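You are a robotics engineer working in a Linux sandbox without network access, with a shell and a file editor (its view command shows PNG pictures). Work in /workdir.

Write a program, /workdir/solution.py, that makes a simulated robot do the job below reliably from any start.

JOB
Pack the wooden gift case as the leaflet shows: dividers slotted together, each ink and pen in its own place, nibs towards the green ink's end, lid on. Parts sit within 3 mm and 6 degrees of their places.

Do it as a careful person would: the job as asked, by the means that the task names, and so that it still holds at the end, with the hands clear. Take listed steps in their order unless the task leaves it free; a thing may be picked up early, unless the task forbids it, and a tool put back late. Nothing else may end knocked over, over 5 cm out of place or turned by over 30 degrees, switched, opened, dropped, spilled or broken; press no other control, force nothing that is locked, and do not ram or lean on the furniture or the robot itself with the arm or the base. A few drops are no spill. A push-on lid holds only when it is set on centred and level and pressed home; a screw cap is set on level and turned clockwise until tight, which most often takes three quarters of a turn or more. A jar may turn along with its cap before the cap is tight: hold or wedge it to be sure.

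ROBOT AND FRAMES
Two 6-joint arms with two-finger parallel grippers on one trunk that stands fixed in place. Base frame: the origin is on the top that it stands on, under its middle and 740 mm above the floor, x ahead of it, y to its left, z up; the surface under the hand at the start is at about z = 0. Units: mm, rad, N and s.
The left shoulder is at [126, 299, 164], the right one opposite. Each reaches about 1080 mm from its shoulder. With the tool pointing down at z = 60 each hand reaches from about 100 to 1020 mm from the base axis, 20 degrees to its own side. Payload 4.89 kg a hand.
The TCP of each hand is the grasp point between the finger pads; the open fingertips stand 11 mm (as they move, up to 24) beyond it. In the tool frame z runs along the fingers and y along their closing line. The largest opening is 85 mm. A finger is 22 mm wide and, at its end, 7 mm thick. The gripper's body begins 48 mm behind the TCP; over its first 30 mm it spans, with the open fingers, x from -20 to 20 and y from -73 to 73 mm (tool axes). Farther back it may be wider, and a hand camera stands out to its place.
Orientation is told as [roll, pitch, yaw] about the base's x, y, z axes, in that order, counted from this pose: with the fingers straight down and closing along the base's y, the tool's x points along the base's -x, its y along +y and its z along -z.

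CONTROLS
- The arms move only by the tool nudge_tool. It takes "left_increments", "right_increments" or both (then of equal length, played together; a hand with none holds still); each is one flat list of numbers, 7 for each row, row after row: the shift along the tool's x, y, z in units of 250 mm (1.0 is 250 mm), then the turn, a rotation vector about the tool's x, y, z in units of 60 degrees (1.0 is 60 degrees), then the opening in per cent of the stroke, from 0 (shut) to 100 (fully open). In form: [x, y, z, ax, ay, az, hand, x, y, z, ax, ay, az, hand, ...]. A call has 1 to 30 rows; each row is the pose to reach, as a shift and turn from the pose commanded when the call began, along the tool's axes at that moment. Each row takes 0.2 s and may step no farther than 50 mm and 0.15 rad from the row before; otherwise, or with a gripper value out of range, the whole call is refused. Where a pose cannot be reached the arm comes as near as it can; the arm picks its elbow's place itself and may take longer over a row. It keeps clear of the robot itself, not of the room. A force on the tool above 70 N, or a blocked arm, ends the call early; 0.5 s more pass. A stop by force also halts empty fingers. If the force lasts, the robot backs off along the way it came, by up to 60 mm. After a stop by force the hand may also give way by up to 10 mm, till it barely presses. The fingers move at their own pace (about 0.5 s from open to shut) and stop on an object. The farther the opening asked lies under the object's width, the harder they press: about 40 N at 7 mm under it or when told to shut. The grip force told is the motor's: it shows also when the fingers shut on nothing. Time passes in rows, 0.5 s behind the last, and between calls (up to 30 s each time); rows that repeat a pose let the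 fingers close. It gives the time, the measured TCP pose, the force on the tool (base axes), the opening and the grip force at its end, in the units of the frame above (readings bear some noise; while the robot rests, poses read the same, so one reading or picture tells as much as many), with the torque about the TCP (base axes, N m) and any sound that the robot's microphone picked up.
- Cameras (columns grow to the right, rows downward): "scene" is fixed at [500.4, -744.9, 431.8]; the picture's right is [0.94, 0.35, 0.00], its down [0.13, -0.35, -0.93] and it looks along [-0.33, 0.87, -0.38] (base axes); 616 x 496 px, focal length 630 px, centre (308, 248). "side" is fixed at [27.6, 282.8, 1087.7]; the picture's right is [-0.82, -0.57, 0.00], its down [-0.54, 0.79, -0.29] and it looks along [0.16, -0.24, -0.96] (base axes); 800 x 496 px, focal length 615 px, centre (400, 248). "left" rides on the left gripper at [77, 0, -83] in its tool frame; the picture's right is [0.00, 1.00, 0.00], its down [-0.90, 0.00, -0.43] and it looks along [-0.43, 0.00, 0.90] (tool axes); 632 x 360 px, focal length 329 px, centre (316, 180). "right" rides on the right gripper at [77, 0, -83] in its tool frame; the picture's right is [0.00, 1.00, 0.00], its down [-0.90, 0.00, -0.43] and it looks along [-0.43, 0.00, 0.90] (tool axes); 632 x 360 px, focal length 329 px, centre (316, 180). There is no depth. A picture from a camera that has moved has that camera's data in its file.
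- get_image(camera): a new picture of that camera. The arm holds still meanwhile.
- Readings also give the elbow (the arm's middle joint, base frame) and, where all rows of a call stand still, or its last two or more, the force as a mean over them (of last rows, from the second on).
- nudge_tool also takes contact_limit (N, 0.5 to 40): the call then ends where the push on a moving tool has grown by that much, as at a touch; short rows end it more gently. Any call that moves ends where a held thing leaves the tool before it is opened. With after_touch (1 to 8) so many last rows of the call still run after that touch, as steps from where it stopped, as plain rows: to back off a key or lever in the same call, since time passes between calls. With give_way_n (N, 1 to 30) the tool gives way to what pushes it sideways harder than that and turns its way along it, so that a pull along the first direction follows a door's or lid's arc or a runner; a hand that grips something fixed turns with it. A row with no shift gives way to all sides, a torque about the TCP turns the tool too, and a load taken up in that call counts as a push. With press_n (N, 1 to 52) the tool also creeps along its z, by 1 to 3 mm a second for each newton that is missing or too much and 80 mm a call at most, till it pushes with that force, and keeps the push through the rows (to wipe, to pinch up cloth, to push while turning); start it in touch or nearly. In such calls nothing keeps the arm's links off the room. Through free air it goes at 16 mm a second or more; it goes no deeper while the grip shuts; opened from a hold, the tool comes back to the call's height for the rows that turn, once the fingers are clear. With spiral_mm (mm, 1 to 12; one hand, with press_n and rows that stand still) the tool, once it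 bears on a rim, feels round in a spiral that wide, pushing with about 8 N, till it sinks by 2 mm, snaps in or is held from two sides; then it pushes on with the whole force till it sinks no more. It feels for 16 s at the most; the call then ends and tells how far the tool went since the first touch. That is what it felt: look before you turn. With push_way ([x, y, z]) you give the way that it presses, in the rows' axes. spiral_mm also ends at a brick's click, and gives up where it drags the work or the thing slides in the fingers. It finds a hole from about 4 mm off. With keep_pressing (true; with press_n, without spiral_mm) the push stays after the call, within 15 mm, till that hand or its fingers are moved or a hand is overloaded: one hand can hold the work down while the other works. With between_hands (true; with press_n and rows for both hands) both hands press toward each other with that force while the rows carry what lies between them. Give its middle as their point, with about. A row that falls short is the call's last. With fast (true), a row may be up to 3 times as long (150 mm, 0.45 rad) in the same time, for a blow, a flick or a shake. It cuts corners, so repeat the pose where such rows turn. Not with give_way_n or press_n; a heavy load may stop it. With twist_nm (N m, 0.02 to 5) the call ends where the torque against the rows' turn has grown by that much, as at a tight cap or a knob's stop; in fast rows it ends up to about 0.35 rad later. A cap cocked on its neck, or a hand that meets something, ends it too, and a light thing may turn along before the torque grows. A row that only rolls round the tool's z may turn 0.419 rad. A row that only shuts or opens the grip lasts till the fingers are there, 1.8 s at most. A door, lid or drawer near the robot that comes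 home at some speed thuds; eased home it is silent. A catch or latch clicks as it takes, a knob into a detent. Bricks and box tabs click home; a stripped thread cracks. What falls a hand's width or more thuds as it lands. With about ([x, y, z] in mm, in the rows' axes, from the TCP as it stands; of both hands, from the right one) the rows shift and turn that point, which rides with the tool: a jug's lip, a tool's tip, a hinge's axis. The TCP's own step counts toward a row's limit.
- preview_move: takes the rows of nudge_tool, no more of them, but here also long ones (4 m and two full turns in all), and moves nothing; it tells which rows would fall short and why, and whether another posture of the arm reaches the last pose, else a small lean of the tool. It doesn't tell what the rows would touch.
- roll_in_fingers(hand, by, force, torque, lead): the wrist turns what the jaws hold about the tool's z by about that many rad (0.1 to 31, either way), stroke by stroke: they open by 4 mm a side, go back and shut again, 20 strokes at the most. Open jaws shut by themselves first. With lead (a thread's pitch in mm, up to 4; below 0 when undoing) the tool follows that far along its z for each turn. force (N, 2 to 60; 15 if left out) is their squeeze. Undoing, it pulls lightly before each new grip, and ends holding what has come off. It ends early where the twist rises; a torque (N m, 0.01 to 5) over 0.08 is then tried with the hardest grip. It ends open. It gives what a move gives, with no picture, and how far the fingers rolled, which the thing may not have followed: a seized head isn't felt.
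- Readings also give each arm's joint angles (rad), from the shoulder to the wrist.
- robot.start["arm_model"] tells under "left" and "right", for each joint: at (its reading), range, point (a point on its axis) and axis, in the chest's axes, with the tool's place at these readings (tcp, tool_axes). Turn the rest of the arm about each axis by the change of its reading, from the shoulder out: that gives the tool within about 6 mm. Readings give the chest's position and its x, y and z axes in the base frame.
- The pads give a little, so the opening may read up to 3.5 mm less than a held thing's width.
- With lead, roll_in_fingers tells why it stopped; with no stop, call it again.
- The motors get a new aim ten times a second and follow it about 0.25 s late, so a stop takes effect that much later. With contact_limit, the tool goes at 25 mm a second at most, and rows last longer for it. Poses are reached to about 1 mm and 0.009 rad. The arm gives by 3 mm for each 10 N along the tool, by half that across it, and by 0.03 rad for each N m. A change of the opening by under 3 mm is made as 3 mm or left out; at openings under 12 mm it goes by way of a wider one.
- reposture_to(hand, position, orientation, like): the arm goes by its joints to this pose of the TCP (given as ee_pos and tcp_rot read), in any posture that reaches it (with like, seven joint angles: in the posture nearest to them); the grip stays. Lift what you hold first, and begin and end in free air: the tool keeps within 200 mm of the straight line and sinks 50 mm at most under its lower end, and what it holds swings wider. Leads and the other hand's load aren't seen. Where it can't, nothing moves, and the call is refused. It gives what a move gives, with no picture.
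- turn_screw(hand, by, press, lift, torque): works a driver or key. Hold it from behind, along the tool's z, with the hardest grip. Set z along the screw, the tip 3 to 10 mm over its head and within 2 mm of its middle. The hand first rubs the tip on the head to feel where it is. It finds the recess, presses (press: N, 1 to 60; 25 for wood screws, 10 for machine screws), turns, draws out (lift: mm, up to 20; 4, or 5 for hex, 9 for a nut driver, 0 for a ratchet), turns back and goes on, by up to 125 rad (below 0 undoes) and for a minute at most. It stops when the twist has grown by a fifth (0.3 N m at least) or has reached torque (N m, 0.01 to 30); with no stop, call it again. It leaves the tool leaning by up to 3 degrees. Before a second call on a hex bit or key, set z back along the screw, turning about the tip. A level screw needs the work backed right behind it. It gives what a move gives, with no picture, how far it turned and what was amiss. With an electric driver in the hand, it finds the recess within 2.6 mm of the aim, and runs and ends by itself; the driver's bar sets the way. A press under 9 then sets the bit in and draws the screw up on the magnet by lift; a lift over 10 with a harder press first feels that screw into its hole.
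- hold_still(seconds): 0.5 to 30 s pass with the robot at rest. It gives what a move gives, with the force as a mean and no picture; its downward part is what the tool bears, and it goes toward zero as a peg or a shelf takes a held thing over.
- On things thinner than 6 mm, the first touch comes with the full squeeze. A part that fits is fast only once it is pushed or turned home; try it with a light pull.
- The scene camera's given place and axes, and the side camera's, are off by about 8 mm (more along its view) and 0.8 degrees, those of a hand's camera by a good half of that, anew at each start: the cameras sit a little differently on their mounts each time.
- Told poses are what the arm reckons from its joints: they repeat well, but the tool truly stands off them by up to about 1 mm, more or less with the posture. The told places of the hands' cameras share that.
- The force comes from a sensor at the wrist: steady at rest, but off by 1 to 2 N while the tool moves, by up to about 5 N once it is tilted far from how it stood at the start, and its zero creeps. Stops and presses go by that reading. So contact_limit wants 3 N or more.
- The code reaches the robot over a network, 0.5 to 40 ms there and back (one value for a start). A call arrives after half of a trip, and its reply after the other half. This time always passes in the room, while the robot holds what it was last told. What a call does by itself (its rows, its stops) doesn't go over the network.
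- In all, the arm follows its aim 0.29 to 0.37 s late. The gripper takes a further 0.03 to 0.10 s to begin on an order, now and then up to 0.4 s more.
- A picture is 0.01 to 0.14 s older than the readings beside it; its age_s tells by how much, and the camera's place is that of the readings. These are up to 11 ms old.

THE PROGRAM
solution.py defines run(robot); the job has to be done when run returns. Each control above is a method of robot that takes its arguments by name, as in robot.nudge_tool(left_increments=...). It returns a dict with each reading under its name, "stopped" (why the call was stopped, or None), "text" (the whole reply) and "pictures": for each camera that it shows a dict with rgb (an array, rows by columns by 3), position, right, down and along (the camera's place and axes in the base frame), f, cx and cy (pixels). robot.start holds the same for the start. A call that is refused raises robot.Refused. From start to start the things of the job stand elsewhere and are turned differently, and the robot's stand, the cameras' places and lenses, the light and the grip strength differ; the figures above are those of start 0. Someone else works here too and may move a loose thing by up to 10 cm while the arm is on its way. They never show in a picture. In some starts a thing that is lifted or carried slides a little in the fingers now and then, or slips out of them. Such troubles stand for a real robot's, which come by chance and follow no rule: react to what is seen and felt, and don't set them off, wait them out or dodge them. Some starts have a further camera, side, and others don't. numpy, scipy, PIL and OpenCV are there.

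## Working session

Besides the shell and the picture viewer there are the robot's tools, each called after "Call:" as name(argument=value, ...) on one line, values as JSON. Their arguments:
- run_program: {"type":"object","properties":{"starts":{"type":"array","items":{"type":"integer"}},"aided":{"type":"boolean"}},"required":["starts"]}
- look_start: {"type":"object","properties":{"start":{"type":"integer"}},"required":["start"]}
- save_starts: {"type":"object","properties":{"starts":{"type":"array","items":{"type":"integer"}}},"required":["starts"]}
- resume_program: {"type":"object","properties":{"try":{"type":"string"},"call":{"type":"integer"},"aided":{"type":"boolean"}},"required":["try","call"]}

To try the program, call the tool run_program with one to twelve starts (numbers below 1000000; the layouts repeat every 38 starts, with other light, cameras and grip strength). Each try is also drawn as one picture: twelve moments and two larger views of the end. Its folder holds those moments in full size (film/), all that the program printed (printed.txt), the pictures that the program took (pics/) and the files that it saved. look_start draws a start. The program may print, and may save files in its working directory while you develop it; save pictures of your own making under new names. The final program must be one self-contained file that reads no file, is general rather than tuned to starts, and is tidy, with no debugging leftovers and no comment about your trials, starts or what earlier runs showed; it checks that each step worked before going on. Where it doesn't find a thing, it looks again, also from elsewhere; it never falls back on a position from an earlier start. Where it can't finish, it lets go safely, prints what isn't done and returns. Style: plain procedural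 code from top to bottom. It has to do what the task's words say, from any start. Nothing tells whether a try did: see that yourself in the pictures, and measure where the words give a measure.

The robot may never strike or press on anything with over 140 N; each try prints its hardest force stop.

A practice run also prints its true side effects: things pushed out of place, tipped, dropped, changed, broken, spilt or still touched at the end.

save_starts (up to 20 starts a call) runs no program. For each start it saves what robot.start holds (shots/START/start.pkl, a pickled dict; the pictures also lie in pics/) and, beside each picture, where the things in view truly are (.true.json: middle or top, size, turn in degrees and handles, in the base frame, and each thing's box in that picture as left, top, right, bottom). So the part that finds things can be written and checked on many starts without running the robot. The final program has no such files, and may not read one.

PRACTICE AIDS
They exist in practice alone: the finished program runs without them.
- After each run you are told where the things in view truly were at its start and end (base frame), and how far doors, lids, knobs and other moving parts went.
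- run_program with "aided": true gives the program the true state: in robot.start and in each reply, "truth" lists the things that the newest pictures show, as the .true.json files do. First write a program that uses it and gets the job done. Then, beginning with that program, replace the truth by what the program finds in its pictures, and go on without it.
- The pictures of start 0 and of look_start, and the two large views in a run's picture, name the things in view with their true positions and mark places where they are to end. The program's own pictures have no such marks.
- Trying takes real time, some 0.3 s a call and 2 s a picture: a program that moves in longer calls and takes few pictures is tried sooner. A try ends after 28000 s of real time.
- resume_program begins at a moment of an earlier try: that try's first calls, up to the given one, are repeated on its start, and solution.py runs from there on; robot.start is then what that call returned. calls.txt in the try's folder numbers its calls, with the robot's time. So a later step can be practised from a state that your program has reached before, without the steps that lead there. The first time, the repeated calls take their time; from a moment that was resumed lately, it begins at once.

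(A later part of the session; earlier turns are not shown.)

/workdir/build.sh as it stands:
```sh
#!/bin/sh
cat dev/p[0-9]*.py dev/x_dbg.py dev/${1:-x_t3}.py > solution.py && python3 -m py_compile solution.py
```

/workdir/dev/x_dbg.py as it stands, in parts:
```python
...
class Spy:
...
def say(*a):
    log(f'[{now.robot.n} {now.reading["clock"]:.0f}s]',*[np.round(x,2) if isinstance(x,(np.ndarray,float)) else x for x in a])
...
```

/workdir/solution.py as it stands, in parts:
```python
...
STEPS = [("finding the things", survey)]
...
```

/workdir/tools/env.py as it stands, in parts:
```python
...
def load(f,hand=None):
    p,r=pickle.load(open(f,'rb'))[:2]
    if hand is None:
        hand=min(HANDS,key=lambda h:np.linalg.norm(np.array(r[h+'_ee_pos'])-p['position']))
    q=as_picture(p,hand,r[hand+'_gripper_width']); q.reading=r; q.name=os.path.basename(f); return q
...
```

View /workdir/view/a.png

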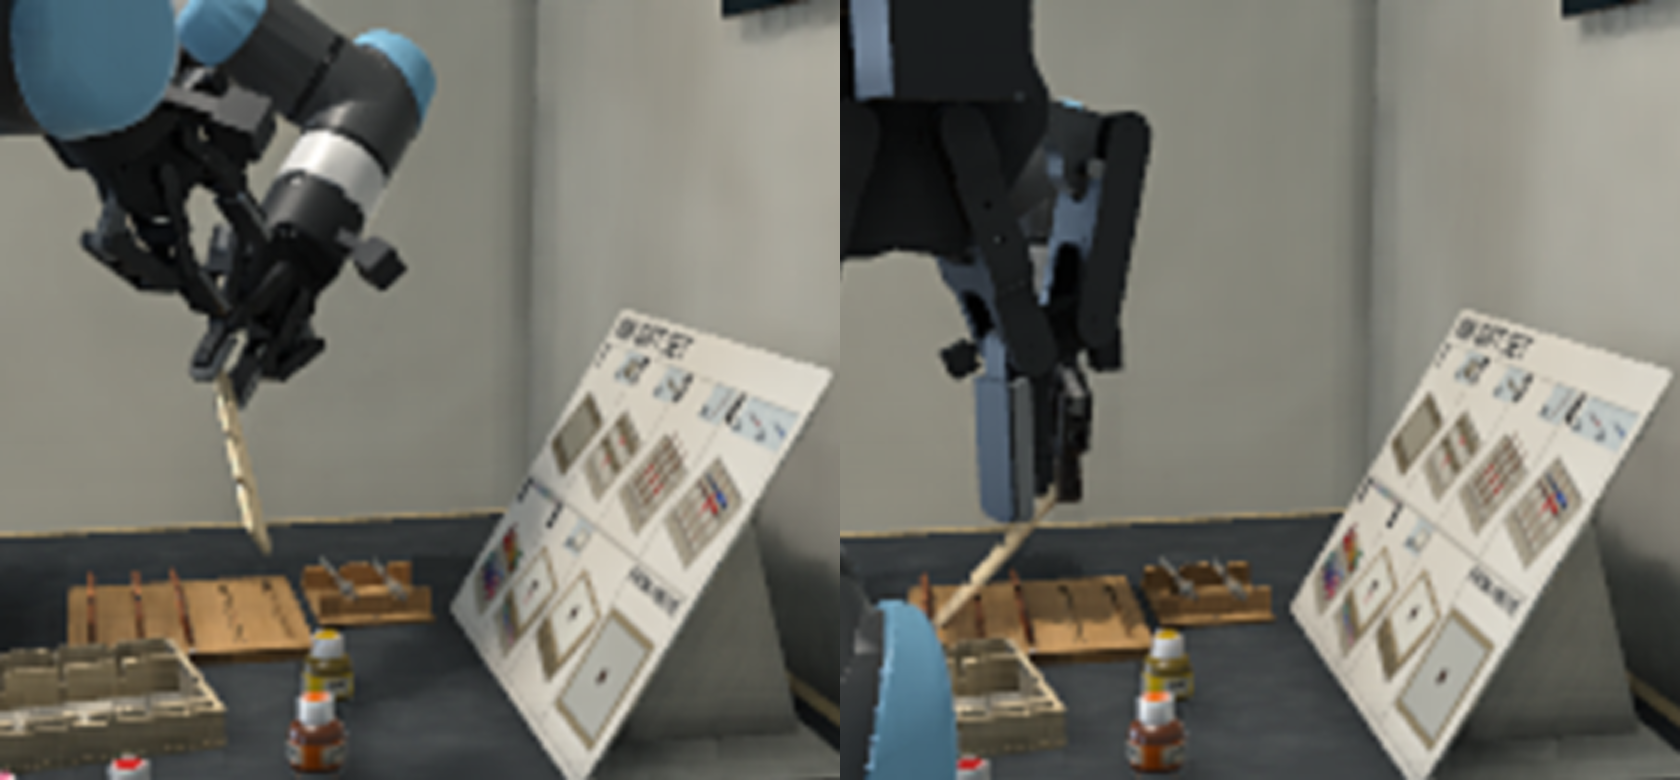

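```bash
cd /workdir && cat dev/p0_head.py dev/p2_move.py dev/x_dbg.py dev/x_t3.py dev/x_d.py dev/x_r.py dev/x_f.py
```

```text
"""Packs the ink gift case: dividers, pens, inks and lid, in the leaflet's order."""
import re
from itertools import product
from types import SimpleNamespace as Record

import cv2
import numpy as np
from scipy.ndimage import median_filter
from scipy.spatial.distance import cdist
from scipy.spatial.transform import Rotation

UP = np.array([0.0, 0.0, 1.0])
CIRCLE = np.array([[np.cos(a), np.sin(a), 0] for a in np.arange(24) * np.pi / 12])
HANDS = ("left", "right")
now = Record()      # the robot, its last readings and what has been found so far


class Trouble(Exception):
    """A step did not work out."""


class Slipped(Trouble):
    """What the hand held has fallen."""


def vec(*values):
    return np.array(values, float)


def wrap(angle, period=2 * np.pi):
    return (angle + period / 2) % period - period / 2


def turned(rotvec):
    return Rotation.from_rotvec(rotvec).as_matrix()


def turn_between(first, second):
    return Rotation.from_matrix(first.T @ second).as_rotvec()


def about_z(angle):
    c, s = np.cos(angle), np.sin(angle)
    return np.array([[c, -s, 0], [s, c, 0], [0, 0, 1]])


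def unit(v):
    return v / np.linalg.norm(v, axis=-1, keepdims=True)


# ---------------------------------------------------------------- moving

DETOURS = sorted((vec(bulge, swing, rise + 120 * abs(lean), yaw, lean, 0) for bulge in (0, 50, -50, 120, -120, 220)
                  for swing in (0, 0.3, -0.3)
                  for rise in (0, 60, 170) for yaw in (0, 0.5, -0.5) for lean in (0, 0.3, -0.3)),
                 key=lambda detour: np.linalg.norm(detour * [1, 400, 1.3, 200, 400, 0]))[:260]


def read(hand, name):
    return np.array(now.reading[f"{hand}_{name}"], float)


def tool_pose(hand):
    return read(hand, "ee_pos"), Rotation.from_euler("xyz", read(hand, "tcp_rot")).as_matrix() @ FINGERS_DOWN


def other_hand(hand):
    return HANDS[1 - HANDS.index(hand)]


def idle_balls(hand):
    """Balls round the arm that is not this hand's."""
    other = other_hand(hand)
    return all_balls(arm_shape(other, *tool_pose(other)))


def as_rows(origin, poses, opening):
    rows, turn = [], np.zeros(3)
    for position, axes in poses:
        short_way = turn_between(origin[1], axes)
        long_way = short_way * (1 - 2 * np.pi / (np.linalg.norm(short_way) + 1e-9))
        turn = long_way if np.linalg.norm(turn) > 2 and turn @ short_way < 0 else short_way
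        rows += [*(origin[1].T @ (position - origin[0]) / 250), *(turn / (np.pi / 3)), np.clip(opening / 0.85, 0, 100)]
    return [float(value) for value in rows]


def nearest_on(path, reached):
    """The pose along a path that lies nearest to the reached one."""
    poses = [pose for first, second in zip(path, path[1:]) for pose in line(first, second, 0.2)]
    return min(poses, key=lambda pose: np.linalg.norm(pose[0] - reached[0]))


def play(hand, poses, **options):
    """Runs the hand through these poses, a row each, and tells why it was stopped, if it was."""
    for first in range(0, len(poses), 22):
        path = [now.aim[hand]] + poses[first:first + 22]
        rows = as_rows(path[0], path[1:], now.opening[hand])
        now.reading = now.robot.nudge_tool(**{hand + "_increments": rows}, **options)
        stopped = now.reading["stopped"] or ("out of reach" if "out of reach" in now.reading["text"] else None)
        now.aim[hand] = path[-1]
        if stopped == "out of reach":
            now.refused[hand].append(arm_shape(hand, *tool_pose(hand)).joints)
        if stopped:
            now.aim[hand] = nearest_on(path, tool_pose(hand)) if "as was asked" in stopped else tool_pose(hand)
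        if now.load[hand] is not None and read(hand, "gripper_width") < 1:
            now.load[hand], now.lost_at = None, tool_pose(hand)[0]
            raise Slipped("it slipped out of the fingers")
        if stopped:
            return stopped
    return None


def mend_aim(hand):
    """The arm stops up to half a step of its drives off its aim; any more than that is a fault of the reckoning."""
    (position, axes), reached = now.aim[hand], tool_pose(hand)
    shift, turn = reached[0] - position, turn_between(axes, reached[1])
    now.aim[hand] = (position + shift - 0.85 * shift.clip(-0.6, 0.6),
                     axes @ turned(turn - 0.85 * turn.clip(-0.005, 0.005)))


def line(start, goal, step=40.0):
    turn = turn_between(start[1], goal[1])
    count = int(max(np.linalg.norm(goal[0] - start[0]) / step, np.linalg.norm(turn) / 0.12)) + 1
    return [(start[0] + (goal[0] - start[0]) * k / count, start[1] @ turned(turn * k / count))
            for k in range(1, count + 1)]


def glide(hand, poses):
    """A move through free air that ends at rest."""
    stopped = play(hand, poses + poses[-1:] * 2)
    if stopped:
        raise Trouble(f"the {hand} arm was stopped on its way ({stopped})")
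    mend_aim(hand)


def go(hand, position, axes=None, step=40.0):
    start = now.aim[hand]
    glide(hand, line(start, (position, start[1] if axes is None else axes), step))


def set_jaws(hand, opening):
    now.opening[hand] = opening
    play(hand, [now.aim[hand]] * 3)
    return float(read(hand, "gripper_width"))


def feel_way(hand, waypoints, step, limit):
    """Moves through the waypoints until the push has grown by limit. Tells how far above the last one it ended."""
    poses = [pose for start, goal in zip([now.aim[hand]] + waypoints, waypoints) for pose in line(start, goal, step)]
    play(hand, poses + poses[-1:], contact_limit=limit)
    return tool_pose(hand)[0][2] - waypoints[-1][0][2]


def raised(pose, height):
    return pose[0] + height * UP, pose[1]


def round_the_base(hand, position, axes):
    """A pose as the wrist's distance and bearing from the arm's base, height, unwrapped yaw, lean and sway."""
    shape = arm_shape(hand, position, axes)
    wrist = position - HAND_LENGTH * axes[:, 2] - ARM_BASE[hand]
    yaw, lean, sway = tool_angles(axes)
    near = shape.heading + SIDE[hand] * shape.joints[5]
    return vec(np.hypot(*wrist[:2]), np.arctan2(wrist[1], wrist[0]), position[2], near + wrap(yaw - near), lean, sway)


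def arc(hand, first, last, detour, count):
    """Poses that swing round the arm's base, with a detour that is widest near the middle."""
    poses = []
    for share in np.arange(1, count + 1) / count:
        radius, bearing, height, *angles = first + share * (last - first) + np.sin(np.pi * share) * detour
        axes = tool_axes(*angles)
        position = ARM_BASE[hand] + radius * vec(np.cos(bearing), np.sin(bearing), 0) + HAND_LENGTH * axes[:, 2]
        poses.append((vec(position[0], position[1], height), axes))
    return poses


def reachable(hand, poses):
    """Asks the robot whether it can pass through these poses, and remembers the first one that it cannot."""
    poses = poses[::-(len(poses) // 30 + 1)][::-1]
    rows = as_rows(now.aim[hand], poses, now.opening[hand])
    short = re.search(r"row (\d+):", now.robot.preview_move(**{hand + "_increments": rows})["text"])
    if short:
        now.refused[hand].append(arm_shape(hand, *poses[int(short.group(1)) - 1]).joints)
    return not short


def route(hand, goal, idle):
    """Rows of a free way to a raised pose, or None."""
    start = now.aim[hand]
    first, last = round_the_base(hand, *start), round_the_base(hand, *goal)
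    at_start, at_goal = rooms(hand, *start, idle), rooms(hand, *goal, idle)
    for detour in DETOURS:
        wanted = np.minimum(10.0, np.minimum(at_start, at_goal) - 2)
        if np.any(at_goal[:-1] < np.minimum(at_start[:-1], 0) - 8):
            break
        if all(np.all(rooms(hand, *pose, idle) >= wanted) for pose in arc(hand, first, last, detour, 20)):
            count, worst = 0, 2
            while worst > 1:
                count = int(count * worst) + 1
                poses = [start] + arc(hand, first, last, detour, count)
                worst = max(max(np.linalg.norm(b[0] - a[0]) / 44, np.linalg.norm(turn_between(a[1], b[1])) / 0.135)
                            for a, b in zip(poses, poses[1:]))
            if reachable(hand, poses[1:]):
                return poses[1:]
            at_goal = rooms(hand, *goal, idle)
    return None


def try_travel(hand, position, axes):
    poses = None if arm_shape(hand, position, axes) is None else route(hand, (position, axes), idle_balls(hand))
    if poses is not None:
        now.parked[hand] = None
        glide(hand, poses)
    return poses is not None


def travel(hand, position, axes):
    if not try_travel(hand, position, axes):
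        raise Trouble(f"no free way for the {hand} arm")


def begin(robot):
    now.robot, now.reading, now.tall_things, now.mount_fault = robot, robot.start, NOTHING, {}
    now.load, now.low_things = dict.fromkeys(HANDS), LOW_THINGS
    now.bounds, now.busy, now.parked = vec(900, 1100), "left", dict.fromkeys(HANDS)
    now.refused, now.lost_at = {hand: [] for hand in HANDS}, None
    now.aim = {hand: tool_pose(hand) for hand in HANDS}
    now.opening = {hand: 85.0 for hand in HANDS}


import pickle, time, json
def log(*a):
    with open('log.txt','a') as f: print(*a,file=f)
class Spy:
    def __init__(s, robot):
        s.r=robot; s.start=robot.start; s.Refused=robot.Refused; s.n=0; s.meta=[]; s.truth={}; s.tag=''; s.loud=False; s.hold=None; s.count_previews=True; s.pv=0
        s.note(robot.start)
    def note(s,r):
        t=r.get('truth')
        if t:
            s.last=t['things'] if isinstance(t,dict) else t
    def watch(s,r,h):
        if not r.get('truth'): return
        if r[h+'_gripper_force']<10: s.hold=None; return
        P=np.array(r[h+'_ee_pos']); R=Rotation.from_euler("xyz",r[h+'_tcp_rot']).as_matrix()@FINGERS_DOWN
        c=[k for k in s.last if 'case' not in k['name'] and 'centre' in k and (s.hold is None or k['name']==s.hold[0])]
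        if not c: return
        k=min(c,key=lambda k:np.linalg.norm(np.array(k['centre'])-P)); o=(np.array(k['centre'])-P)@R
        if s.hold is None:
            if np.linalg.norm(o)<45: s.hold=(k['name'],o)
        elif np.linalg.norm(o-s.hold[1])>2.0:
            log(f"  SLID #{s.n} {k['name']} {np.round(o-s.hold[1],1)} tilt {k['tilt']} z {P[2]:.0f} w {r[h+'_gripper_width']}"); s.hold=(k['name'],o)
    def __getattr__(s,name):
        def call(**k):
            s.n+=name!='preview_move' or s.count_previews
            r=getattr(s.r,name)(**k); s.note(r)
            if name=='nudge_tool': s.watch(r,'left' if 'left_increments' in k else 'right')
            if name=='nudge_tool' and 'out of reach' in r['text']: log('REACH',s.n,r['text'][r['text'].index('out of reach'):][:200].replace('\n',' '))
            if name=='preview_move' and (s.pv<1 or 'row ' in r['text'] and 'short' in r['text']): s.pv+=1; log('PREVIEW',s.n,r['text'][:400].replace('\n',' '))
            if name=='get_image':
                import copy
                state={a:copy.deepcopy(b) for a,b in vars(now).items() if a not in('robot','reading','pictures')}
                s.meta.append(dict(n=s.n,hand=k['camera'],tag=s.tag,reading={a:b for a,b in now.reading.items() if a not in('pictures','truth')},
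                                   state=state,truth=getattr(s,'last',None),shot={a:b for a,b in r['pictures'][k['camera']].items() if a!='rgb'}))
                pickle.dump(s.meta,open('meta.pk','wb'))
            elif name=='nudge_tool' and (s.loud or r['stopped'] and 'as was asked' not in r['stopped'] or r.get('sound')):
                h='left' if 'left_increments' in k else 'right'
                log(f"  #{s.n} {h[0]} p{np.round(r[h+'_ee_pos'],1)} F{np.round(r[h+'_force'],1)} M{np.round(r[h+'_moment'],2)} w{r[h+'_gripper_width']} g{r[h+'_gripper_force']} {(r['stopped'] or '')[:90]} {r.get('sound') or ''}")
            return r
        return call
def say(*a):
    log(f'[{now.robot.n} {now.reading["clock"]:.0f}s]',*[np.round(x,2) if isinstance(x,(np.ndarray,float)) else x for x in a])
def snap(hand,tag):
    old=now.robot.tag; now.robot.tag=tag; p=take_picture(hand); now.robot.tag=old; return p
def restore(robot,d,n):
    robot=Spy(robot); m=[m for m in pickle.load(open(f'/workdir/runs/{d}/meta.pk','rb')) if m['n']<=n][-1]
    vars(now).update(m['state']); now.robot=robot; now.reading=m['reading'] if m['n']==n else robot.start; robot.n=n
    if m['n']!=n: now.aim={h:tool_pose(h) for h in HANDS}
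    return robot,m
_run=run
def run(robot):
    _run(Spy(robot)); say('END')
_pick=pick_up; _carry=carry_out
rng=np.random.default_rng(); DROP=[]
def pick_up(plan,frame,width,shape,slack=2.0):
    held=_pick(plan,frame,width,shape,slack); hand=plan.hand; P,R=now.aim[hand]
    if not DROP or slack>2: return held
    DROP.clear(); now.load[hand]=None
    if width>10:
        d=unit(np.append(now.case[:2]-P[:2],0)); poses=[(P+d*35*k,R) for k in (1,2,3)]
        rows=as_rows((P,R),poses[:1],0)+as_rows((P,R),poses[1:],width+20); now.reading=now.robot.nudge_tool(**{hand+'_increments':rows}); now.aim[hand]=poses[-1]
    else:
        go(hand,P+R[:,1]*rng.choice([-1,1])*rng.uniform(3,9)-UP*rng.uniform(0,20),R@turned(rng.normal(0,0.03,3)))
    set_jaws(hand,width+20); now.lost_at=now.aim[hand][0]
    raise Slipped('DROPPED on purpose')
def carry_out(name,*a):
    DROP[:]=[1]*('divider' in name or 'ink' in name); ok=_carry(name,*a); say('DONE' if ok else 'TROUBLE FAILED',name); return ok
STEPS[:]=STEPS[:6]
_run=run
def run(robot):
    _run(Spy(robot)); say('END')
_travel=travel; FR=[0.62,0.8,0.93,1.0,0.3,0.72]; rng=np.random.default_rng(3)
def travel(hand,P,R):
    if now.load[hand] is not None and FR and np.hypot(*(P-now.case)[:2])<10 and np.hypot(*(now.aim[hand][0]-P)[:2])>50:
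        f=FR.pop(0); poses=route(hand,(P,R),idle_balls(hand)); L=np.array([np.linalg.norm(q[0]-P) for q in poses])
        poses=[q for a,b in zip([now.aim[hand]]+poses,poses) for q in line(a,b,10)]
        k=int(np.argmin([abs(np.hypot(*(q[0]-P)[:2])-(1-f)*300) for q in poses]))
        glide(hand,poses[:k+1][::-1][::2][::-1] if 0 else poses[:k+1]); 
        if f==1.0: go(hand,P+vec(5,3,0),about_z(0.1)@R)
        now.load[hand]=None; set_jaws(hand,40); now.lost_at=now.aim[hand][0]; say('dropped at',now.lost_at,now.case)
        raise Slipped('DROPPED on purpose')
    _travel(hand,P,R)
def run(robot):
    robot,m=restore(robot,'029_start40',530)
    now.load=dict.fromkeys(HANDS)
    ok=carry_out('lid',set_lid); say('END',ok)
    for hand in HANDS: park(hand)
def run(robot):
    robot=Spy(robot); begin(robot)
    for h in HANDS: rise(h,340)
    park('right'); now.parked['right']=None
    ax=tool_axes(-1.57,-1.15); P=vec(380,0,200)
    travel('left',P+[0,0,100],ax); go('left',P)
    for op in (10,16):
        set_jaws('left',op)
        t=P+10*ax[:,2]
        for d in (150,):
            pose=view_pose(t,d,1.57,0.42)
            say(rooms('right',*pose,idle_balls('right')),pose[0])
            if op==10:
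                travel('right',pose[0]+[0,-120,60],pose[1]); go('right',pose[0])
            snap('right','f')
```

```bash
cd /workdir && cat dev/p4z_fallen.py dev/p5_plan.py; sed -n 1,175p dev/p7_task.py
```

```text
# ---------------------------------------------------------------- finding what has fallen over
# A lying thing's frame has its origin in the thing's middle, x along its length and z upward.
# A divider's top edge lies at +y, a bottle's cap at +x.

def patches(picture, image, place, height, reach, pitch):
    """A function that gives, for each spot of a level view, the image's mean over a patch at an offset from it."""
    view, seen = (level_view(picture, layer, place, height, (reach, reach), pitch)
                  for layer in (image, picture.free.astype(np.float32)))

    def patch(x, y, length, width):
        size, shift = (int(length / pitch) | 1, int(width / pitch) | 1), (-round(y / pitch), -round(x / pitch))
        share = cv2.blur(seen, size, borderType=cv2.BORDER_CONSTANT)
        mean = cv2.blur(view * seen, size, borderType=cv2.BORDER_CONSTANT) / np.maximum(share, 0.01)
        return np.roll(np.where(share > 0.5, mean, np.nan), shift, (0, 1))

    return patch


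def best_match(layers, target, height, reach, marks_of, turns):
    """The highest mark round target, and its place, over these turns. A layer is a picture and an image of it."""
    best, pitch = (-np.inf, None), 1.5
    for turn in turns:
        place = vec(target[0], target[1], turn)
        marks = np.nan_to_num(marks_of(*(patches(*layer, place, height, reach, pitch) for layer in layers)), nan=-9)
        row, column = np.unravel_index(np.argmax(marks), marks.shape)
        if marks[row, column] > best[0]:
            shift = (vec(column, row) - len(marks) // 2) * pitch
            best = marks[row, column], np.append(to_base(place, np.append(shift, 0))[:2], turn)
    return best


def find_standing_divider(pictures, kind, slot):
    """The frame of a divider that leans in a slot of the rack or stands on its edge beside one, or None."""
    half, fits = DIVIDERS[kind].half, []

    def marks_of(*views):
        def step(first, second):
            return np.mean([np.nan_to_num(patch(*first) - patch(*second)).clip(0, 0.5) for patch in views], axis=0)

        steps = [step((side * half / 2, 0, half, 3), (side * half / 2, 6 * across, half, 3))
                 for side in (-1, 1) for across in (-1, 1)]
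        steps += [step((side * (half - 3), 0, 4, 3), (side * (half + 3), 0, 4, 3)) for side in (-1, 1)]
        return np.prod(steps, axis=0) ** (1 / 6)

    layers = [(picture, top_image(picture, kind)) for picture in pictures]
    turns = now.rack[2] + np.radians(np.arange(-15, 15.1))
    for height in (RACKED_TOP, RACK.top + DIVIDER_HEIGHT):
        fits.append((*best_match(layers, frame_at(now.rack, 0, slot)[0], height, 150, marks_of, turns), height))
    mark, place, height = max(fits, key=lambda fit: fit[0])
    say("standing", float(mark), place, height)
    if mark < 0.27:
        return None
    along, across, _ = to_local(now.rack, frame_at(place)[0])
    if height == RACKED_TOP:
        return frame_at(now.rack, along, min(SLOTS, key=lambda other: abs(other - across)), height)
    return frame_at(place, z=height)


def divider_outline(picture, half, frame):
    """The edges that a lying divider shows against what is round it, in its own frame."""
    eye = (camera_pose(picture)[0] - frame[0]) @ frame[1]
    rim = np.array([[-1, -1, 0], [1, -1, 0], [1, 1, 0], [-1, 1, 0]]) * vec(half, DIVIDER_HEIGHT / 2, 0)
    edges = []
    for start, end in zip(rim, np.roll(rim, -1, 0)):
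        along = unit(end - start)
        inward = np.cross(UP, along)
        face = 2 * UP * np.sign(eye[2]) * np.sign((eye - start) @ inward)
        edges.append(edge(start + face + 3 * along, end + face - 3 * along, inward, 1 + 2 * abs(along[0])))
    return np.vstack(edges)


def fit_divider(pictures, kind, frame):
    """Fits a lying divider's outline in pictures from several sides. Gives a mark for the fit, and its frame."""
    def moved(values):
        return frame[0] + values[:3], frame[1] @ turned(values[3:])

    values, images = np.zeros(6), [wood_image(picture, kind) for picture in pictures]
    for reach in (9, 6, 4, 2, 2):
        position, axes = moved(values)
        outlines = [divider_outline(picture, DIVIDERS[kind].half, (position, axes)) for picture in pictures]
        hits = [find_edges(picture, outline @ axes.T + [position, 0 * UP, 0 * UP], reach, image, 0.04)
                for picture, outline, image in zip(pictures, outlines, images)]

        def misfit(tried):
            position, axes = moved(tried)
            return np.concatenate([misses(picture, hit, outline[:, 0] @ axes.T + position)
                                   for picture, hit, outline in zip(pictures, hits, outlines)])

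        values = solve(misfit, values, np.zeros(6), vec(0.02, 0.02, 0.05, 8, 5, 2), max(0.6, reach / 4))
    seen = np.vstack([outline[hit.visible, 2] for outline, hit in zip(outlines, hits)])
    good = np.vstack([outline[hit.found, 2] for outline, hit in zip(outlines, hits)])[np.abs(misfit(values)) < 1.2]
    shares = [((good @ way > 0.5).sum() + 5) / ((seen @ way > 0.5).sum() + 10) for way in CIRCLE[::6]]
    return np.prod(shares) ** 0.25, moved(values)


def guess_divider(pictures, kind, target, height):
    """The frame of the strip that looks most like a divider lying at this height."""
    half = DIVIDERS[kind].half

    def marks_of(*views):
        def step(first, second):
            return np.mean([np.nan_to_num(patch(*first) - patch(*second)).clip(-0.3, 0.3) for patch in views], axis=0)

        steps = [step((x, 10 * side, half, 6), (x, 19 * side, half, 6))
                 for x in (-half / 2, half / 2) for side in (-1, 1)]
        steps += [step((side * (half - 6), 0, 8, 22), (side * (half + 6), 0, 8, 22)) for side in (-1, 1)]
        return np.mean(steps, axis=0)

    layers = [(picture, np.log(wood_image(picture, kind))) for picture in pictures]
    return frame_at(best_match(layers, target, height, 230, marks_of, np.radians(np.arange(0, 180, 3)))[1], z=height)


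def find_lying_divider(pictures, kind, target):
    """The frame of a divider that lies on its side near target, or None."""
    def best_of(guesses):
        fits = [fit_divider(pictures, kind, guess) for guess in guesses]
        return max(fits, key=lambda fit: fit[0] * (fit[1][1][2, 2] > 0.4))

    outside = [without_box(picture, CASE, now.case, 2) for picture in pictures]
    views = [(outside, height) for height in (3, 14, 28)] + [([picture], 14) for picture in outside] + [(pictures, 37)]
    guesses = [guess_divider(some, kind, target, height) for some, height in views]
    mark, frame = best_of((position + across * axes[:, 1], axes @ turned([roll, 0, 0])) for position, axes in guesses
                          for across, roll in ((0, 0), (-5, 0), (5, 0), (0, -0.7), (0, 0.7)))
    say("lying", mark)
    if mark < 0.65 or frame[1][2, 2] < 0.4:
        return None
    cuts = np.array([[x + along, y + across, 0]
                     for x, y in DIVIDERS[kind].cuts for along in (-1, 0, 1) for across in (-4, 0, 4)])

    def brightness_in_cuts(way):
        return sum(np.log(sample(picture.grey, project(picture, cuts @ way[1].T + way[0])[None]) + 12).mean()
                   for picture in pictures)

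    return min((frame, (frame[0], frame[1] @ about_z(np.pi))), key=brightness_in_cuts)


def find_lying_bottle(picture, ink, target, reach):
    """The mark and frame of what looks most like a lying bottle of this ink: a white cap before a coloured body."""
    for cap in find_caps(picture):
        picture = without(picture, vec(-15, -15, -CAP_TOP), vec(15, 15, 0), (cap.middle, np.eye(3)))
    smooth = cv2.GaussianBlur(picture.rgb, (0, 0), 1.0) + 6
    hue, saturation, _ = np.moveaxis(cv2.cvtColor(smooth, cv2.COLOR_RGB2HSV), 2, 0)
    coloured = (np.abs(wrap(hue - INK_HUES[ink], 360)) < 22) * (2.5 * saturation / saturation_of(ink) - 0.8).clip(0, 1)
    layers = [(picture, np.log(picture.rgb.min(axis=2) + 12)), (picture, coloured.astype(np.float32))]

    def marks_of(white, colour):
        steps = [white(19, 0, 13, 19) - np.nan_to_num(white(*beside), nan=4.0)
                 for beside in ((31, 0, 7, 19), (19, 15, 13, 7), (19, -15, 13, 7), (5, 0, 10, 22))]
        body = np.mean([colour(-5, 13 * side, 22, 10) - np.nan_to_num(colour(-5, 23 * side, 22, 7))
                        for side in (-1, 1)], axis=0)
        return (np.clip(steps, 0, 1.2).prod(axis=0) * (colour(4, 0, 10, 22) * body.clip(0, 1)) ** 2) ** 0.25

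    mark, place = best_match(layers, target, BOTTLE_RADIUS, reach, marks_of, np.radians(np.arange(0, 360, 6)))
    say("lying", mark, place)
    return mark, frame_at(place, z=BOTTLE_RADIUS)


def find_knob(pictures, colour, target):
    """A mark and the middle of the lid's knob: a patch of its colour that all pictures see at one spot in space."""
    def likeness(picture):
        tint = np.log((cv2.GaussianBlur(picture.rgb, (0, 0), 1.0) + 6) / (colour + 6))
        return np.exp(-tint.var(axis=2) / 0.004).astype(np.float32)

    def marks_of(*views):
        rings = [np.mean([patch(*(20 * way[:2]), 10, 10) for way in CIRCLE[::3]], axis=0) for patch in views]
        return np.mean([np.nan_to_num(patch(0, 0, 22, 22) - ring) for patch, ring in zip(views, rings)], axis=0)

    layers = [(picture, likeness(picture)) for picture in pictures]
    fits = [(*best_match(layers, target, height, 200, marks_of, [0]), height) for height in range(36, 112, 2)]
    mark, place, height = max(fits, key=lambda fit: fit[0])
    say("knob", float(mark), place, height)
    return mark, vec(place[0], place[1], height)

# ---------------------------------------------------------------- choosing poses

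PARK_HEADINGS = (1.2, 0.5, 1.6, 2.25, 2.7)
ROUND_ABOUT = np.radians([0, 30, -30, 60, -60, 90, -90, 120, -120, 150, -150, 180])
HOVER = 78.0            # things are carried this far above where they stand


def park_pose(hand, heading):
    """The arm folded close to its base; heading counts outward from straight ahead."""
    bearing = SIDE[hand] * (heading - np.arcsin(WRIST_OFFSET / 230))
    position = ARM_BASE[hand] * [1, 1, 0] + vec(230 * np.cos(bearing), 230 * np.sin(bearing), 320)
    return position, tool_axes(SIDE[hand] * heading)


def parks(hand):
    poses = {heading: park_pose(hand, heading) for heading in PARK_HEADINGS}
    return {heading: all_balls(arm_shape(hand, *pose))
            for heading, pose in poses.items() if clearance(hand, *pose) > 10}


def park(hand, headings=PARK_HEADINGS):
    """Folds the arm at the first of these headings that it has a free way to, and tells whether there was one."""
    if now.parked[hand] in headings:
        return True
    rise(hand)
    for heading in headings:
        if try_travel(hand, *park_pose(hand, heading)):
            now.parked[hand] = heading
            return True
    return False


def take_turn(hand, heading=PARK_HEADINGS[0]):
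    """Gets the other arm out of this hand's way."""
    other = other_hand(hand)
    if not (park(other, [heading]) or park(hand, PARK_HEADINGS[:3]) and park(other, [heading])):
        raise Trouble(f"the {other} arm cannot make way")
    now.busy, now.parked[hand] = hand, None


def rise(hand, height=125.0):
    position = now.aim[hand][0]
    if position[2] < height - 5:
        go(hand, position + (height - position[2]) * UP)


def ease(hand, pose, idle, rises=(0.0,)):
    """The room at a pose and above it, and a mark that also prefers an untwisted wrist."""
    room = min(clearance(hand, pose[0] + up * UP, pose[1], idle) for up in rises)
    return room, min(room, 25) - (3 * abs(arm_shape(hand, *pose).joints[5]) if room > -150 else 0)


def view_pose(target, distance, yaw, slant, aside=0.0):
    axes = tool_axes(yaw, 0.447 - slant)
    return target - axes @ (CAMERA_AXES @ vec(aside, 0, distance) + CAMERA_AT), axes


def look_at(hand, target, distance, slant=0.15, yaws=None, aside=0.0):
    """Takes a picture of target from the nearest side that the arm can go to; None if there is none."""
    idle = idle_balls(hand)
    if yaws is None:
        yaws = tool_angles(now.aim[hand][1])[0] + ROUND_ABOUT
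    for more_slant in (0, 0.25, -0.3):
        for yaw in yaws:
            pose = view_pose(target, distance, yaw, slant + more_slant, aside)
            if pose[0][2] > 95 and clearance(hand, *pose, idle) > 8:
                rise(hand)
                if try_travel(hand, *pose):
                    return take_picture(hand)
    return None


def best_viewer(target, distance, hands=HANDS):
    """Makes room for the hand that has the freest view of target, and tells which it is."""
    poses = [view_pose(target, distance, yaw, 0.15) for yaw in ROUND_ABOUT]
    options = []
    for hand in hands:
        for heading, idle in parks(other_hand(hand)).items():
            views = min(sum(clearance(hand, *pose, idle) > 8 for pose in poses), 9)
            handy = 3 * (hand == now.busy) + (heading == now.parked[other_hand(hand)]) - 0.1 * heading
            options.append((views + handy - 9 * (clearance(hand, *poses[0]) < -150), hand, heading))
    _, hand, heading = max(options)
    take_turn(hand, heading)
    return hand


def grip(along, middle, lowest, lean, yaw=0.0):
    """An item's frame as the hand sees it, when pinched at (along, 0, middle) with the fingertips down to lowest."""
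    axes = tool_axes(yaw, lean)
    beyond = (middle - lowest - 11 * abs(np.sin(lean))) / np.cos(lean)
    return -axes.T @ (vec(along, 0, middle) + (beyond - TIP_REACH) * axes[:, 2]), axes.T


def tool_for(held, frame):
    """The tool's pose at which a held item has this frame."""
    axes = frame[1] @ held[1].T
    return frame[0] - axes @ held[0], axes


def held_as(hand, frame):
    position, axes = tool_pose(hand)
    return (frame[0] - position) @ axes, axes.T @ frame[1]


def frame_of(hand, held):
    position, axes = tool_pose(hand)
    return position + axes @ held[0], axes @ held[1]


def choose_move(grips, sources, goals, hands=HANDS):
    """The best hand and grip, and where the other arm is to park. Sources and goals list equivalent frames."""
    options = [(cost + (hand != now.busy) + 0.6 * (heading != now.parked[other_hand(hand)]) + 0.3 * heading,
                hand, heading, idle, held)
               for hand in hands for heading, idle in parks(other_hand(hand)).items() for cost, held in grips]
    best = Record(cost=np.inf)
    for cost, hand, heading, idle, held in sorted(options, key=lambda option: option[0]):
        chosen, room = [], 25.0
        for frames in (sources, goals):
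            if cost + (25 - room) / 4 < best.cost and room > 2:
                marks = [ease(hand, tool_for(held, frame), idle, (0, HOVER)) for frame in frames]
                index = int(np.argmax([mark for _, mark in marks]))
                chosen, room = chosen + [index], min(room, marks[index][0])
        if len(chosen) == 2 and cost + (25 - room) / 4 < best.cost and room > 2:
            best = Record(cost=cost + (25 - room) / 4, hand=hand, heading=heading, held=held, source=chosen[0],
                          goal=chosen[1])
    return best


def plan_move(grips, sources, goals):
    """Chooses hand and grip for a move and gets the other arm out of the way."""
    plan = choose_move(grips, sources, goals)
    if plan.cost == np.inf:
        raise Trouble("neither hand can make this move")
    take_turn(plan.hand, plan.heading)
    return plan


# ---------------------------------------------------------------- handling

SHELF = 34.5            # the top of the dividers in the case
CASE_FLOOR, KNOB_TOP = 5.5, 52.0
PEN_HEIGHT, PEN_OPENING, PEN_MARK, PEN_ROWS = 30.2, 12.4, 0.06, (12.5, -12.5)
SPINS = np.radians(np.arange(0, 360, 20))
BOTTLE_BALLS = balls(vec(0, 0, -35), vec(0, 0, -20), 19, 2)
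LID_BALLS = np.vstack([balls(vec(-80, -68, -35) * [side, side, 1], vec(80 * way, -68 * way, -35), 18, 7)
                       for side in (-1, 1) for way in (-1, 1)])
LEANS = (0, 0.15, -0.15, 0.3, -0.3, 0.45, -0.45, 0.6, -0.6)


def shifted(frame, along=0.0, across=0.0, up=0.0):
    return frame[0] + frame[1] @ vec(along, across, up), frame[1]


def hover(hand, pose, opening):
    rise(hand)
    now.opening[hand] = opening
    travel(hand, *raised(pose, HOVER))


def pick_up(plan, frame, width, shape, slack=2.0):
    """Grips the item that has this frame and lifts it. Gives its frame as the hand sees it."""
    hand, pose = plan.hand, tool_for(plan.held, frame)
    go(hand, *raised(pose, 20))
    if feel_way(hand, [pose], 4, 6) > slack:
        raise Trouble("the fingers met something on their way down")
    if abs(set_jaws(hand, 0) - width) > 3.5:
        set_jaws(hand, width + 16)
        raise Trouble("the fingers did not get hold of it")
    held = held_as(hand, frame)[0] * [1, 0, 1], plan.held[1]
    now.load[hand], now.taken_from = moved_balls(shape, held), now.aim[hand]
    glide(hand, line(pose, raised(pose, 12), 4) + line(raised(pose, 12), raised(pose, HOVER), 22))
    return held


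def let_go(hand, opening):
    now.load[hand] = None
    set_jaws(hand, opening)
    pose = now.aim[hand]
    glide(hand, line(pose, raised(pose, 24), 8) + line(raised(pose, 24), raised(pose, HOVER)))


def check_case(hand, hide):
    """Measures the case anew from where the hand is, or from higher up if too little of it shows from there."""
    fit = refit_box([hide(take_picture(hand))], CASE, now.case)
    say("case", to_local(now.case, np.append(fit.place[:2], 0))[:2], 1000 * (fit.place[2] - now.case[2]), fit.share, fit.cover)
    if fit.share > 0.7 and fit.cover > 0.2:
        now.case = fit.place
    else:
        now.case, _ = look_for(hand, CASE, now.case, hide)


def bring_over(hand, held, seat, low, high, height=HOVER):
    """Carries the load, a block from low to high, over its seat and measures the case from there."""
    travel(hand, *raised(tool_for(held, seat()), height))
    check_case(hand, lambda picture: without(picture, low, high, frame_of(hand, held)))
    pose = raised(tool_for(held, seat()), height)
    if np.linalg.norm(pose[0] - now.aim[hand][0]) > 6:
        travel(hand, *pose)
    return tool_for(held, seat())


def level_on_liner(hand, held, seat, across):
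    """Sets a divider down on one side of the liner. That levels it and tells how deep it hangs in the fingers."""
    middle = (seat[0] - np.append(now.case[:2], 0)) @ seat[1][:, 1]
    height, idle = LINER_TOP + DIVIDER_HEIGHT - SHELF, idle_balls(hand)
    poses = [tool_for(held, shifted(seat, 0, side * across - middle, height)) for side in (-1, 1)]
    pose = max(poses, key=lambda pose: min(clearance(hand, *pose, idle), 10) - np.linalg.norm(pose[0] - seat[0]) / 50)
    travel(hand, *raised(pose, 30))
    for _ in range(3):      # a divider that has turned in the fingers touches early, with one end
        short = feel_way(hand, [raised(pose, -6)], 2.5, 8) - 6
        if short < 1:
            break
    held = held_as(hand, raised(frame_of(hand, held), -short))[0], held[1]
    go(hand, *raised(now.aim[hand], 20), step=7)
    say("touch", short)
    if short < -4:
        raise Trouble("the divider did not touch the liner")
    return held


def slide_in(hand, held, seat, half):
    """Lowers a divider into its grooves, dips its near end and draws that to the wall, so that the far end clears."""
    corner = vec(-half, 0, -DIVIDER_HEIGHT)

    def pose(inward, height, tilt):
        axes = seat[1] @ turned([0, -tilt, 0])
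        return tool_for(held, (seat[0] + seat[1] @ (corner + [inward, 0, height]) - axes @ corner, axes))

    go(hand, *pose(1.2, 34, 0))
    if feel_way(hand, [pose(1.2, 26.5, 0), pose(1.4, 20, 0.036)], 1.3, 10) < 2:
        feel_way(hand, [pose(-2.4, 20, 0.036)], 0.8, 4)
        wall = (tool_pose(hand)[0] - pose(0, 20, 0.036)[0]) @ seat[1][:, 0] - 0.3
        say("wall", wall)
        feel_way(hand, [pose(wall, 15, 0.036), pose(wall, 10, 0), pose(wall, -2.5, 0)], 1.3, 12)
    return frame_of(hand, held)[0][2] - seat[0][2]


def racked_divider(kind, slot):
    """The frame of the divider that stands in this slot of the rack."""
    hand = best_viewer(frame_at(now.rack, 0, slot)[0], 285)
    now.opening[hand] = 85
    now.rack, picture = look_for(hand, RACK, now.rack, spot=slot, slant=0.08, nearest=285)
    shift = divider_shift(picture, kind, frame_at(now.rack, 0, slot, RACKED_TOP))
    say("end", shift)
    if shift is None:
        raise Trouble("it does not stand in its slot of the rack")
    return frame_at(now.rack, shift, slot, RACKED_TOP)


def take_standing_divider(kind, frame, grips, seats):
    """Takes a divider by its top. Gives the plan for seating it, and its frame in the hand."""
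    sources = [frame, (frame[0], frame[1] @ about_z(np.pi))]
    plan = plan_move(grips, sources, seats)
    say(kind, plan.hand, plan.heading, plan.cost, tool_angles(plan.held[1].T)[1])
    hover(plan.hand, tool_for(plan.held, sources[plan.source]), 26)
    return plan, pick_up(plan, sources[plan.source], 4, divider_balls(kind))


def set_divider(kind, number, x, y, yaw, again):
    half, slot = DIVIDERS[kind].half, now.slots[kind][number]
    now.racked.discard(slot)
    grips = [(10 * abs(lean), grip(72 - half, -9, -19, lean)) for lean in LEANS]
    seats = [frame_at(now.case, x, y, SHELF, yaw + turn) for turn in (0, np.pi)]
    taken = take_fallen_divider(kind, slot, grips, seats) if again else None
    plan, held = taken or take_standing_divider(kind, racked_divider(kind, slot), grips, seats)
    hand = plan.hand

    def seat():
        return frame_at(now.case, x, y, SHELF, yaw + np.pi * plan.goal)

    block = vec(-half - 5, -4, -DIVIDER_HEIGHT), vec(half + 5, 4, 2)
    bring_over(hand, held, seat, *block)
    for allowance in (0, -2, 2):        # the divider may have slid along the fingers
        held = level_on_liner(hand, held, seat(), DIVIDERS[kind].liner)
        bring_over(hand, held, seat, *block, height=48)
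        short = slide_in(hand, held, shifted(seat(), allowance), half)
        say("short", short)
        if short < 2:
            return let_go(hand, 16)
        go(hand, *raised(now.aim[hand], 60), step=6)
    raise Trouble("it does not go down into its grooves")


def divider_balls(kind):
    return balls(vec(10 - DIVIDERS[kind].half, 0, -15), vec(DIVIDERS[kind].half - 10, 0, -15), 12, 9)


def pen_views(hand, frame):
    """Two pictures of a pen that has about this frame, with its length across them."""
    across = np.arctan2(frame[1][1, 1], frame[1][0, 1])
    yaws = across + vec(0, np.pi, 0.4, -0.4, np.pi + 0.4, np.pi - 0.4)
    pictures = []
    for distance, slant in ((185, 0.05), (205, 0.3)):
        facing = tool_angles(now.aim[hand][1])[0]
        pictures.append(look_at(hand, frame[0], distance, slant,
                                sorted(yaws, key=lambda yaw: np.cos(yaw - facing) < 0)))
    if not any(pictures):
        raise Trouble("the pen cannot be looked at")
    return [picture for picture in pictures if picture is not None]


def pen_seat(y):
    return frame_at(now.case, -0.5, y, PEN_HEIGHT)


def straighten_pen(hand, held, found, seat):
    """Pinches a pen in the case with the very fingertips, which clear the dividers, and slides it to its place."""
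    feel_way(hand, [tool_for(held, found)], 1.5, 4)
    set_jaws(hand, 0)
    position, axes = tool_for(held, seat)
```

```bash
cd /workdir && cp solution.py /tmp/solution_032.py && cp -r dev /tmp/dev_bak8 && sed -n 1,175p dev/p8_fallen.py | grep -n "say(" ; cat > dev/x_g.py <<'E'
STEPS[:]=STEPS[:6]
_run=run
def run(robot):
    r=Spy(robot); r.loud=True; _run(r); say('END')
E
./build.sh x_g; sed -n 1,98p dev/p1_arm.py | head -60
```

```text
65:    say("push", shift, behind)
72:    say("behind", short, read(plan.hand, "force"))
147:    say("take", first.hand, first.cost, meeting.cost, second.cost, tool_angles(first.held[1].T)[1], tool_angles(second.held[1].T)[1])

# ---------------------------------------------------------------- the arms' geometry

FINGERS_DOWN = np.diag([-1.0, 1.0, -1.0])
SIDE = {"left": 1, "right": -1}
ARM_BASE = {"left": vec(60, 420, 164), "right": vec(60, -420, 164)}
UPPER_ARM, FOREARM, WRIST_OFFSET, WRIST_LINK, HAND_LENGTH = 425.0, 392.0, 134.0, 100.0, 242.0
JOINT_RANGE = np.array([[-2.96, 2.96], [-1.65, 1.95], [0.3, 2.86], [-1.15, 4.76], [0.35, 2.79], [-3.05, 3.05]])
CAMERA_AT = vec(77, 0, -83)
CAMERA_AXES = np.array([[0, -0.9018, -0.4322], [1, 0, 0], [0, -0.4322, 0.9018]])
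TIP_REACH = 24.0        # how far the nearly shut fingertips stand beyond the TCP
LOW_THINGS = 58.0       # nothing that is handled here stands higher


def tool_axes(yaw, lean=0.0, sway=0.0):
    """Fingers down, turned by yaw. A positive lean lifts the camera's side; sway tips along the closing line."""
    return about_z(yaw) @ turned([sway, 0, 0]) @ turned([0, lean, 0]) @ FINGERS_DOWN


def tool_angles(axes):
    """Yaw, lean and sway of these axes."""
    return Rotation.from_matrix(axes @ FINGERS_DOWN).as_euler("ZXY")[[0, 2, 1]]


def balls(start, end, radius, count):
    share = np.linspace(0, 1, count)[:, None]
    return np.hstack([start + share * (np.asarray(end) - start), np.full((count, 1), float(radius))])


def moved_balls(some, frame):
    return np.hstack([frame[0] + some[:, :3] @ frame[1].T, some[:, 3:]])


NOTHING = np.array([[0, 0, -5000.0, 0]])
POLE = np.vstack([balls(vec(-5, 0, 0), vec(-5, 0, 30), 58, 2), balls(vec(-95, 0, 108), vec(50, 0, 108), 36, 7),
                  balls(vec(-8, 0, 120), vec(-165, 0, 900), 22, 27)])
HAND_BALLS = np.vstack([balls(vec(0, -48, -62), vec(0, 48, -62), 24, 4), balls(vec(0, 0, -120), vec(0, 0, -260), 40, 6),
                        balls(vec(45, 0, -112), vec(82, 0, -95), 19, 3)])


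def arm_shape(hand, position, axes):
    """Joint angles and covering balls of the arm with its tool at this pose; None if out of reach."""
    side, base = SIDE[hand], ARM_BASE[hand]
    wrist = position - HAND_LENGTH * axes[:, 2]
    radius = np.hypot(*(wrist - base)[:2])
    if radius < WRIST_OFFSET + 15:
        return None
    heading = np.arctan2(*(wrist - base)[1::-1]) + side * np.arcsin(WRIST_OFFSET / radius)
    ahead, inward = vec(np.cos(heading), np.sin(heading), 0), side * vec(np.sin(heading), -np.cos(heading), 0)
    link = side * unit(np.cross(inward, axes[:, 2]))
    knuckle = wrist - WRIST_LINK * link
    out, high = (knuckle - base) @ ahead, (knuckle - base)[2]
    bend = (out ** 2 + high ** 2 - UPPER_ARM ** 2 - FOREARM ** 2) / (2 * UPPER_ARM * FOREARM)
    if abs(bend) >= 1:
        return None
    bend = np.arccos(bend)
    lift = np.arctan2(out, high) - np.arctan2(FOREARM * np.sin(bend), UPPER_ARM + FOREARM * np.cos(bend))
    joints = vec(-side * heading, lift, bend, lift + bend + np.arctan2(link[2], link @ ahead),
                 np.arccos(-inward @ axes[:, 2]), side * np.arctan2(link @ -axes[:, 1], link @ -axes[:, 0]))
    elbow = base + UPPER_ARM * (np.sin(lift) * ahead + np.cos(lift) * UP)
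```

Call:
run_program(starts=[102], aided=true)

```text
start 102: the program ran to its end; ended at 340 s after 249 calls; force stops 0; side effects: none; picture: runs/034_start102/film.png
truly, at the start (base frame, mm): wooden gift case middle [231.0, 125.0, 18.0], turned -172.0 degrees; long divider middle [365.0, 350.0, 19.0], turned -90.0 degrees; long divider middle [405.0, 350.0, 19.0], turned -90.0 degrees; notched divider middle [245.0, 350.0, 19.0], turned -90.0 degrees; notched divider middle [285.0, 350.0, 19.0], turned -90.0 degrees; notched divider middle [325.0, 350.0, 19.0], turned -90.0 degrees; small red ink bottle middle [267.0, -90.0, 26.0], turned 33.0 degrees; small orange ink bottle middle [391.0, 4.0, 26.0], turned -78.0 degrees; small yellow ink bottle middle [419.0, 139.0, 26.0], turned 137.0 degrees; small green ink bottle middle [300.0, -229.0, 26.0], turned -82.0 degrees; small teal ink bottle middle [92.0, -248.0, 26.0], turned -7.0 degrees; small blue ink bottle middle [156.0, -174.0, 26.0], turned 99.0 degrees; small purple ink bottle middle [198.0, -258.0, 26.0], turned 143.0 degrees; small pink ink bottle middle [192.0, -99.0, 26.0], turned -170.0 degrees; blue gift pen middle [468.0, 403.0, 23.0], turned -21.0 degrees; red gift pen middle [512.0, 390.0, 23.0], turned -90.0 degrees
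truly, at the end (base frame, mm): wooden gift case middle [225.0, 131.0, 18.0], turned -171.0 degrees; long divider middle [230.0, 99.0, 20.0], turned -171.0 degrees; long divider middle [219.0, 163.0, 20.0], turned -171.0 degrees; notched divider middle [181.0, 124.0, 20.0], turned -81.0 degrees; notched divider middle [268.0, 138.0, 20.0], turned 99.0 degrees; notched divider middle [225.0, 131.0, 20.0], turned 99.0 degrees; small red ink bottle middle [267.0, -90.0, 26.0], turned 33.0 degrees; small orange ink bottle middle [391.0, 4.0, 26.0], turned -78.0 degrees; small yellow ink bottle middle [419.0, 139.0, 26.0], turned 137.0 degrees; small green ink bottle middle [300.0, -229.0, 26.0], turned -82.0 degrees; small teal ink bottle middle [92.0, -248.0, 26.0], turned -7.0 degrees; small blue ink bottle middle [156.0, -174.0, 26.0], turned 99.0 degrees; small purple ink bottle middle [198.0, -258.0, 26.0], turned 143.0 degrees; small pink ink bottle middle [192.0, -99.0, 26.0], turned -170.0 degrees; blue gift pen middle [468.0, 403.0, 23.0], turned -21.0 degrees; red gift pen middle [512.0, 390.0, 23.0], turned -90.0 degrees
The case is packed and closed.
```

```bash
cd /workdir && md5sum solution.py /tmp/solution_032.py && ls runs | tail -3 && ls runs/034_start102 && grep -v "^  #" runs/034_start102/log.txt | head -40; python3 - <<'E'
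import pickle
class R: pass
for m in pickle.load(open('/workdir/runs/034_start102/meta.pk','rb')): print(m['n'],m['hand'],end='; ')
E
sed -n 120,132p runs/033_start102/calls.txt; sed -n 120,126p runs/034_start102/calls.txt
```

```text
05eaee96e5896f4daf7e6d17d2faa6db  solution.py
714042a48748e9f3668bd9325b44bd09  /tmp/solution_032.py
033_start98
033_start99
034_start102
calls.txt
film
film.png
log.txt
meta.pk
pics
printed.txt
solution.py
PREVIEW 3 every row is in reach
[93 102s] [1.2  1.17 0.81 0.82 0.84]
[96 103s] ends 0.48 0.7
[96 103s] end 0.2
[96 103s] long left 1.2 0.36 0.0
[105 117s] case [0.26 0.78] -1.55 0.93 0.69
[109 124s] touch -0.3
[112 125s] case [ 0.15 -0.03] -0.09 0.92 0.59
[115 131s] wall -2.27
[116 136s] short -0.47
[122 144s] ends 0.45 0.64
[122 144s] end 0.1
[122 144s] long left 1.2 0.36 0.0
[131 159s] case [-2.78  0.86] 5.16 0.93 0.69
[135 165s] touch -0.15
[138 167s] case [0.13 0.1 ] -0.29 0.93 0.57
[141 173s] wall -1.94
[142 178s] short -0.67
[148 186s] ends 0.52 0.34
[148 186s] end -0.0
[148 186s] notched left 1.2 0.36 0.0
[158 203s] case [-2.48  0.33] -1.84 0.94 0.7
[164 212s] touch 1.41
  SLID #166 notched divider [-0.8 -0.1  2.2] tilt 0 z 89 w 3.9
[167 214s] case [0.17 0.24] 0.52 0.9 0.68
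[170 220s] wall -2.53
[171 224s] short -0.28
[177 232s] ends 0.73 0.29
[177 232s] end -0.15
[177 232s] notched left 1.2 4.2 -0.3
[188 252s] case [-0.2   5.08] 0.66 0.66 0.45
[198 264s] touch 0.02
[201 266s] case [-0.33  0.35] -0.17 0.71 0.53
[204 272s] wall -2.65
[205 276s] short -0.6
[211 284s] ends 0.75 0.29
[211 284s] end -0.0
[211 284s] notched left 1.2 7.37 -0.45
[221 300s] case [-0.19  2.87] 1.53 0.66 0.44
[231 312s] touch 0.14
7 right; 10 right; 13 right; 16 right; 19 right; 24 left; 27 left; 30 left; 33 left; 36 left; 39 left; 42 left; 45 left; 48 left; 51 left; 54 left; 57 left; 63 right; 66 right; 69 right; 72 right; 75 right; 78 right; 81 right; 84 right; 90 left; 93 left; 96 left; 105 left; 112 left; 122 left; 131 left; 138 left; 148 left; 158 left; 167 left; 177 left; 188 left; 192 left; 201 left; 211 left; 221 left; 225 left; 234 left; 238 left; 120 141.8 s preview_move
121 144.7 s nudge_tool
122 144.7 s get_image
123 144.7 s preview_move
124 148.0 s nudge_tool
125 149.4 s nudge_tool
126 151.5 s nudge_tool
127 152.9 s nudge_tool
128 155.2 s nudge_tool
129 156.5 s nudge_tool
130 156.6 s preview_move
131 158.2 s nudge_tool
132 158.2 s get_image
120 141.6 s preview_move
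121 144.5 s nudge_tool
122 144.5 s get_image
123 144.5 s preview_move
124 147.8 s nudge_tool
125 149.2 s nudge_tool
126 151.3 s nudge_tool
```

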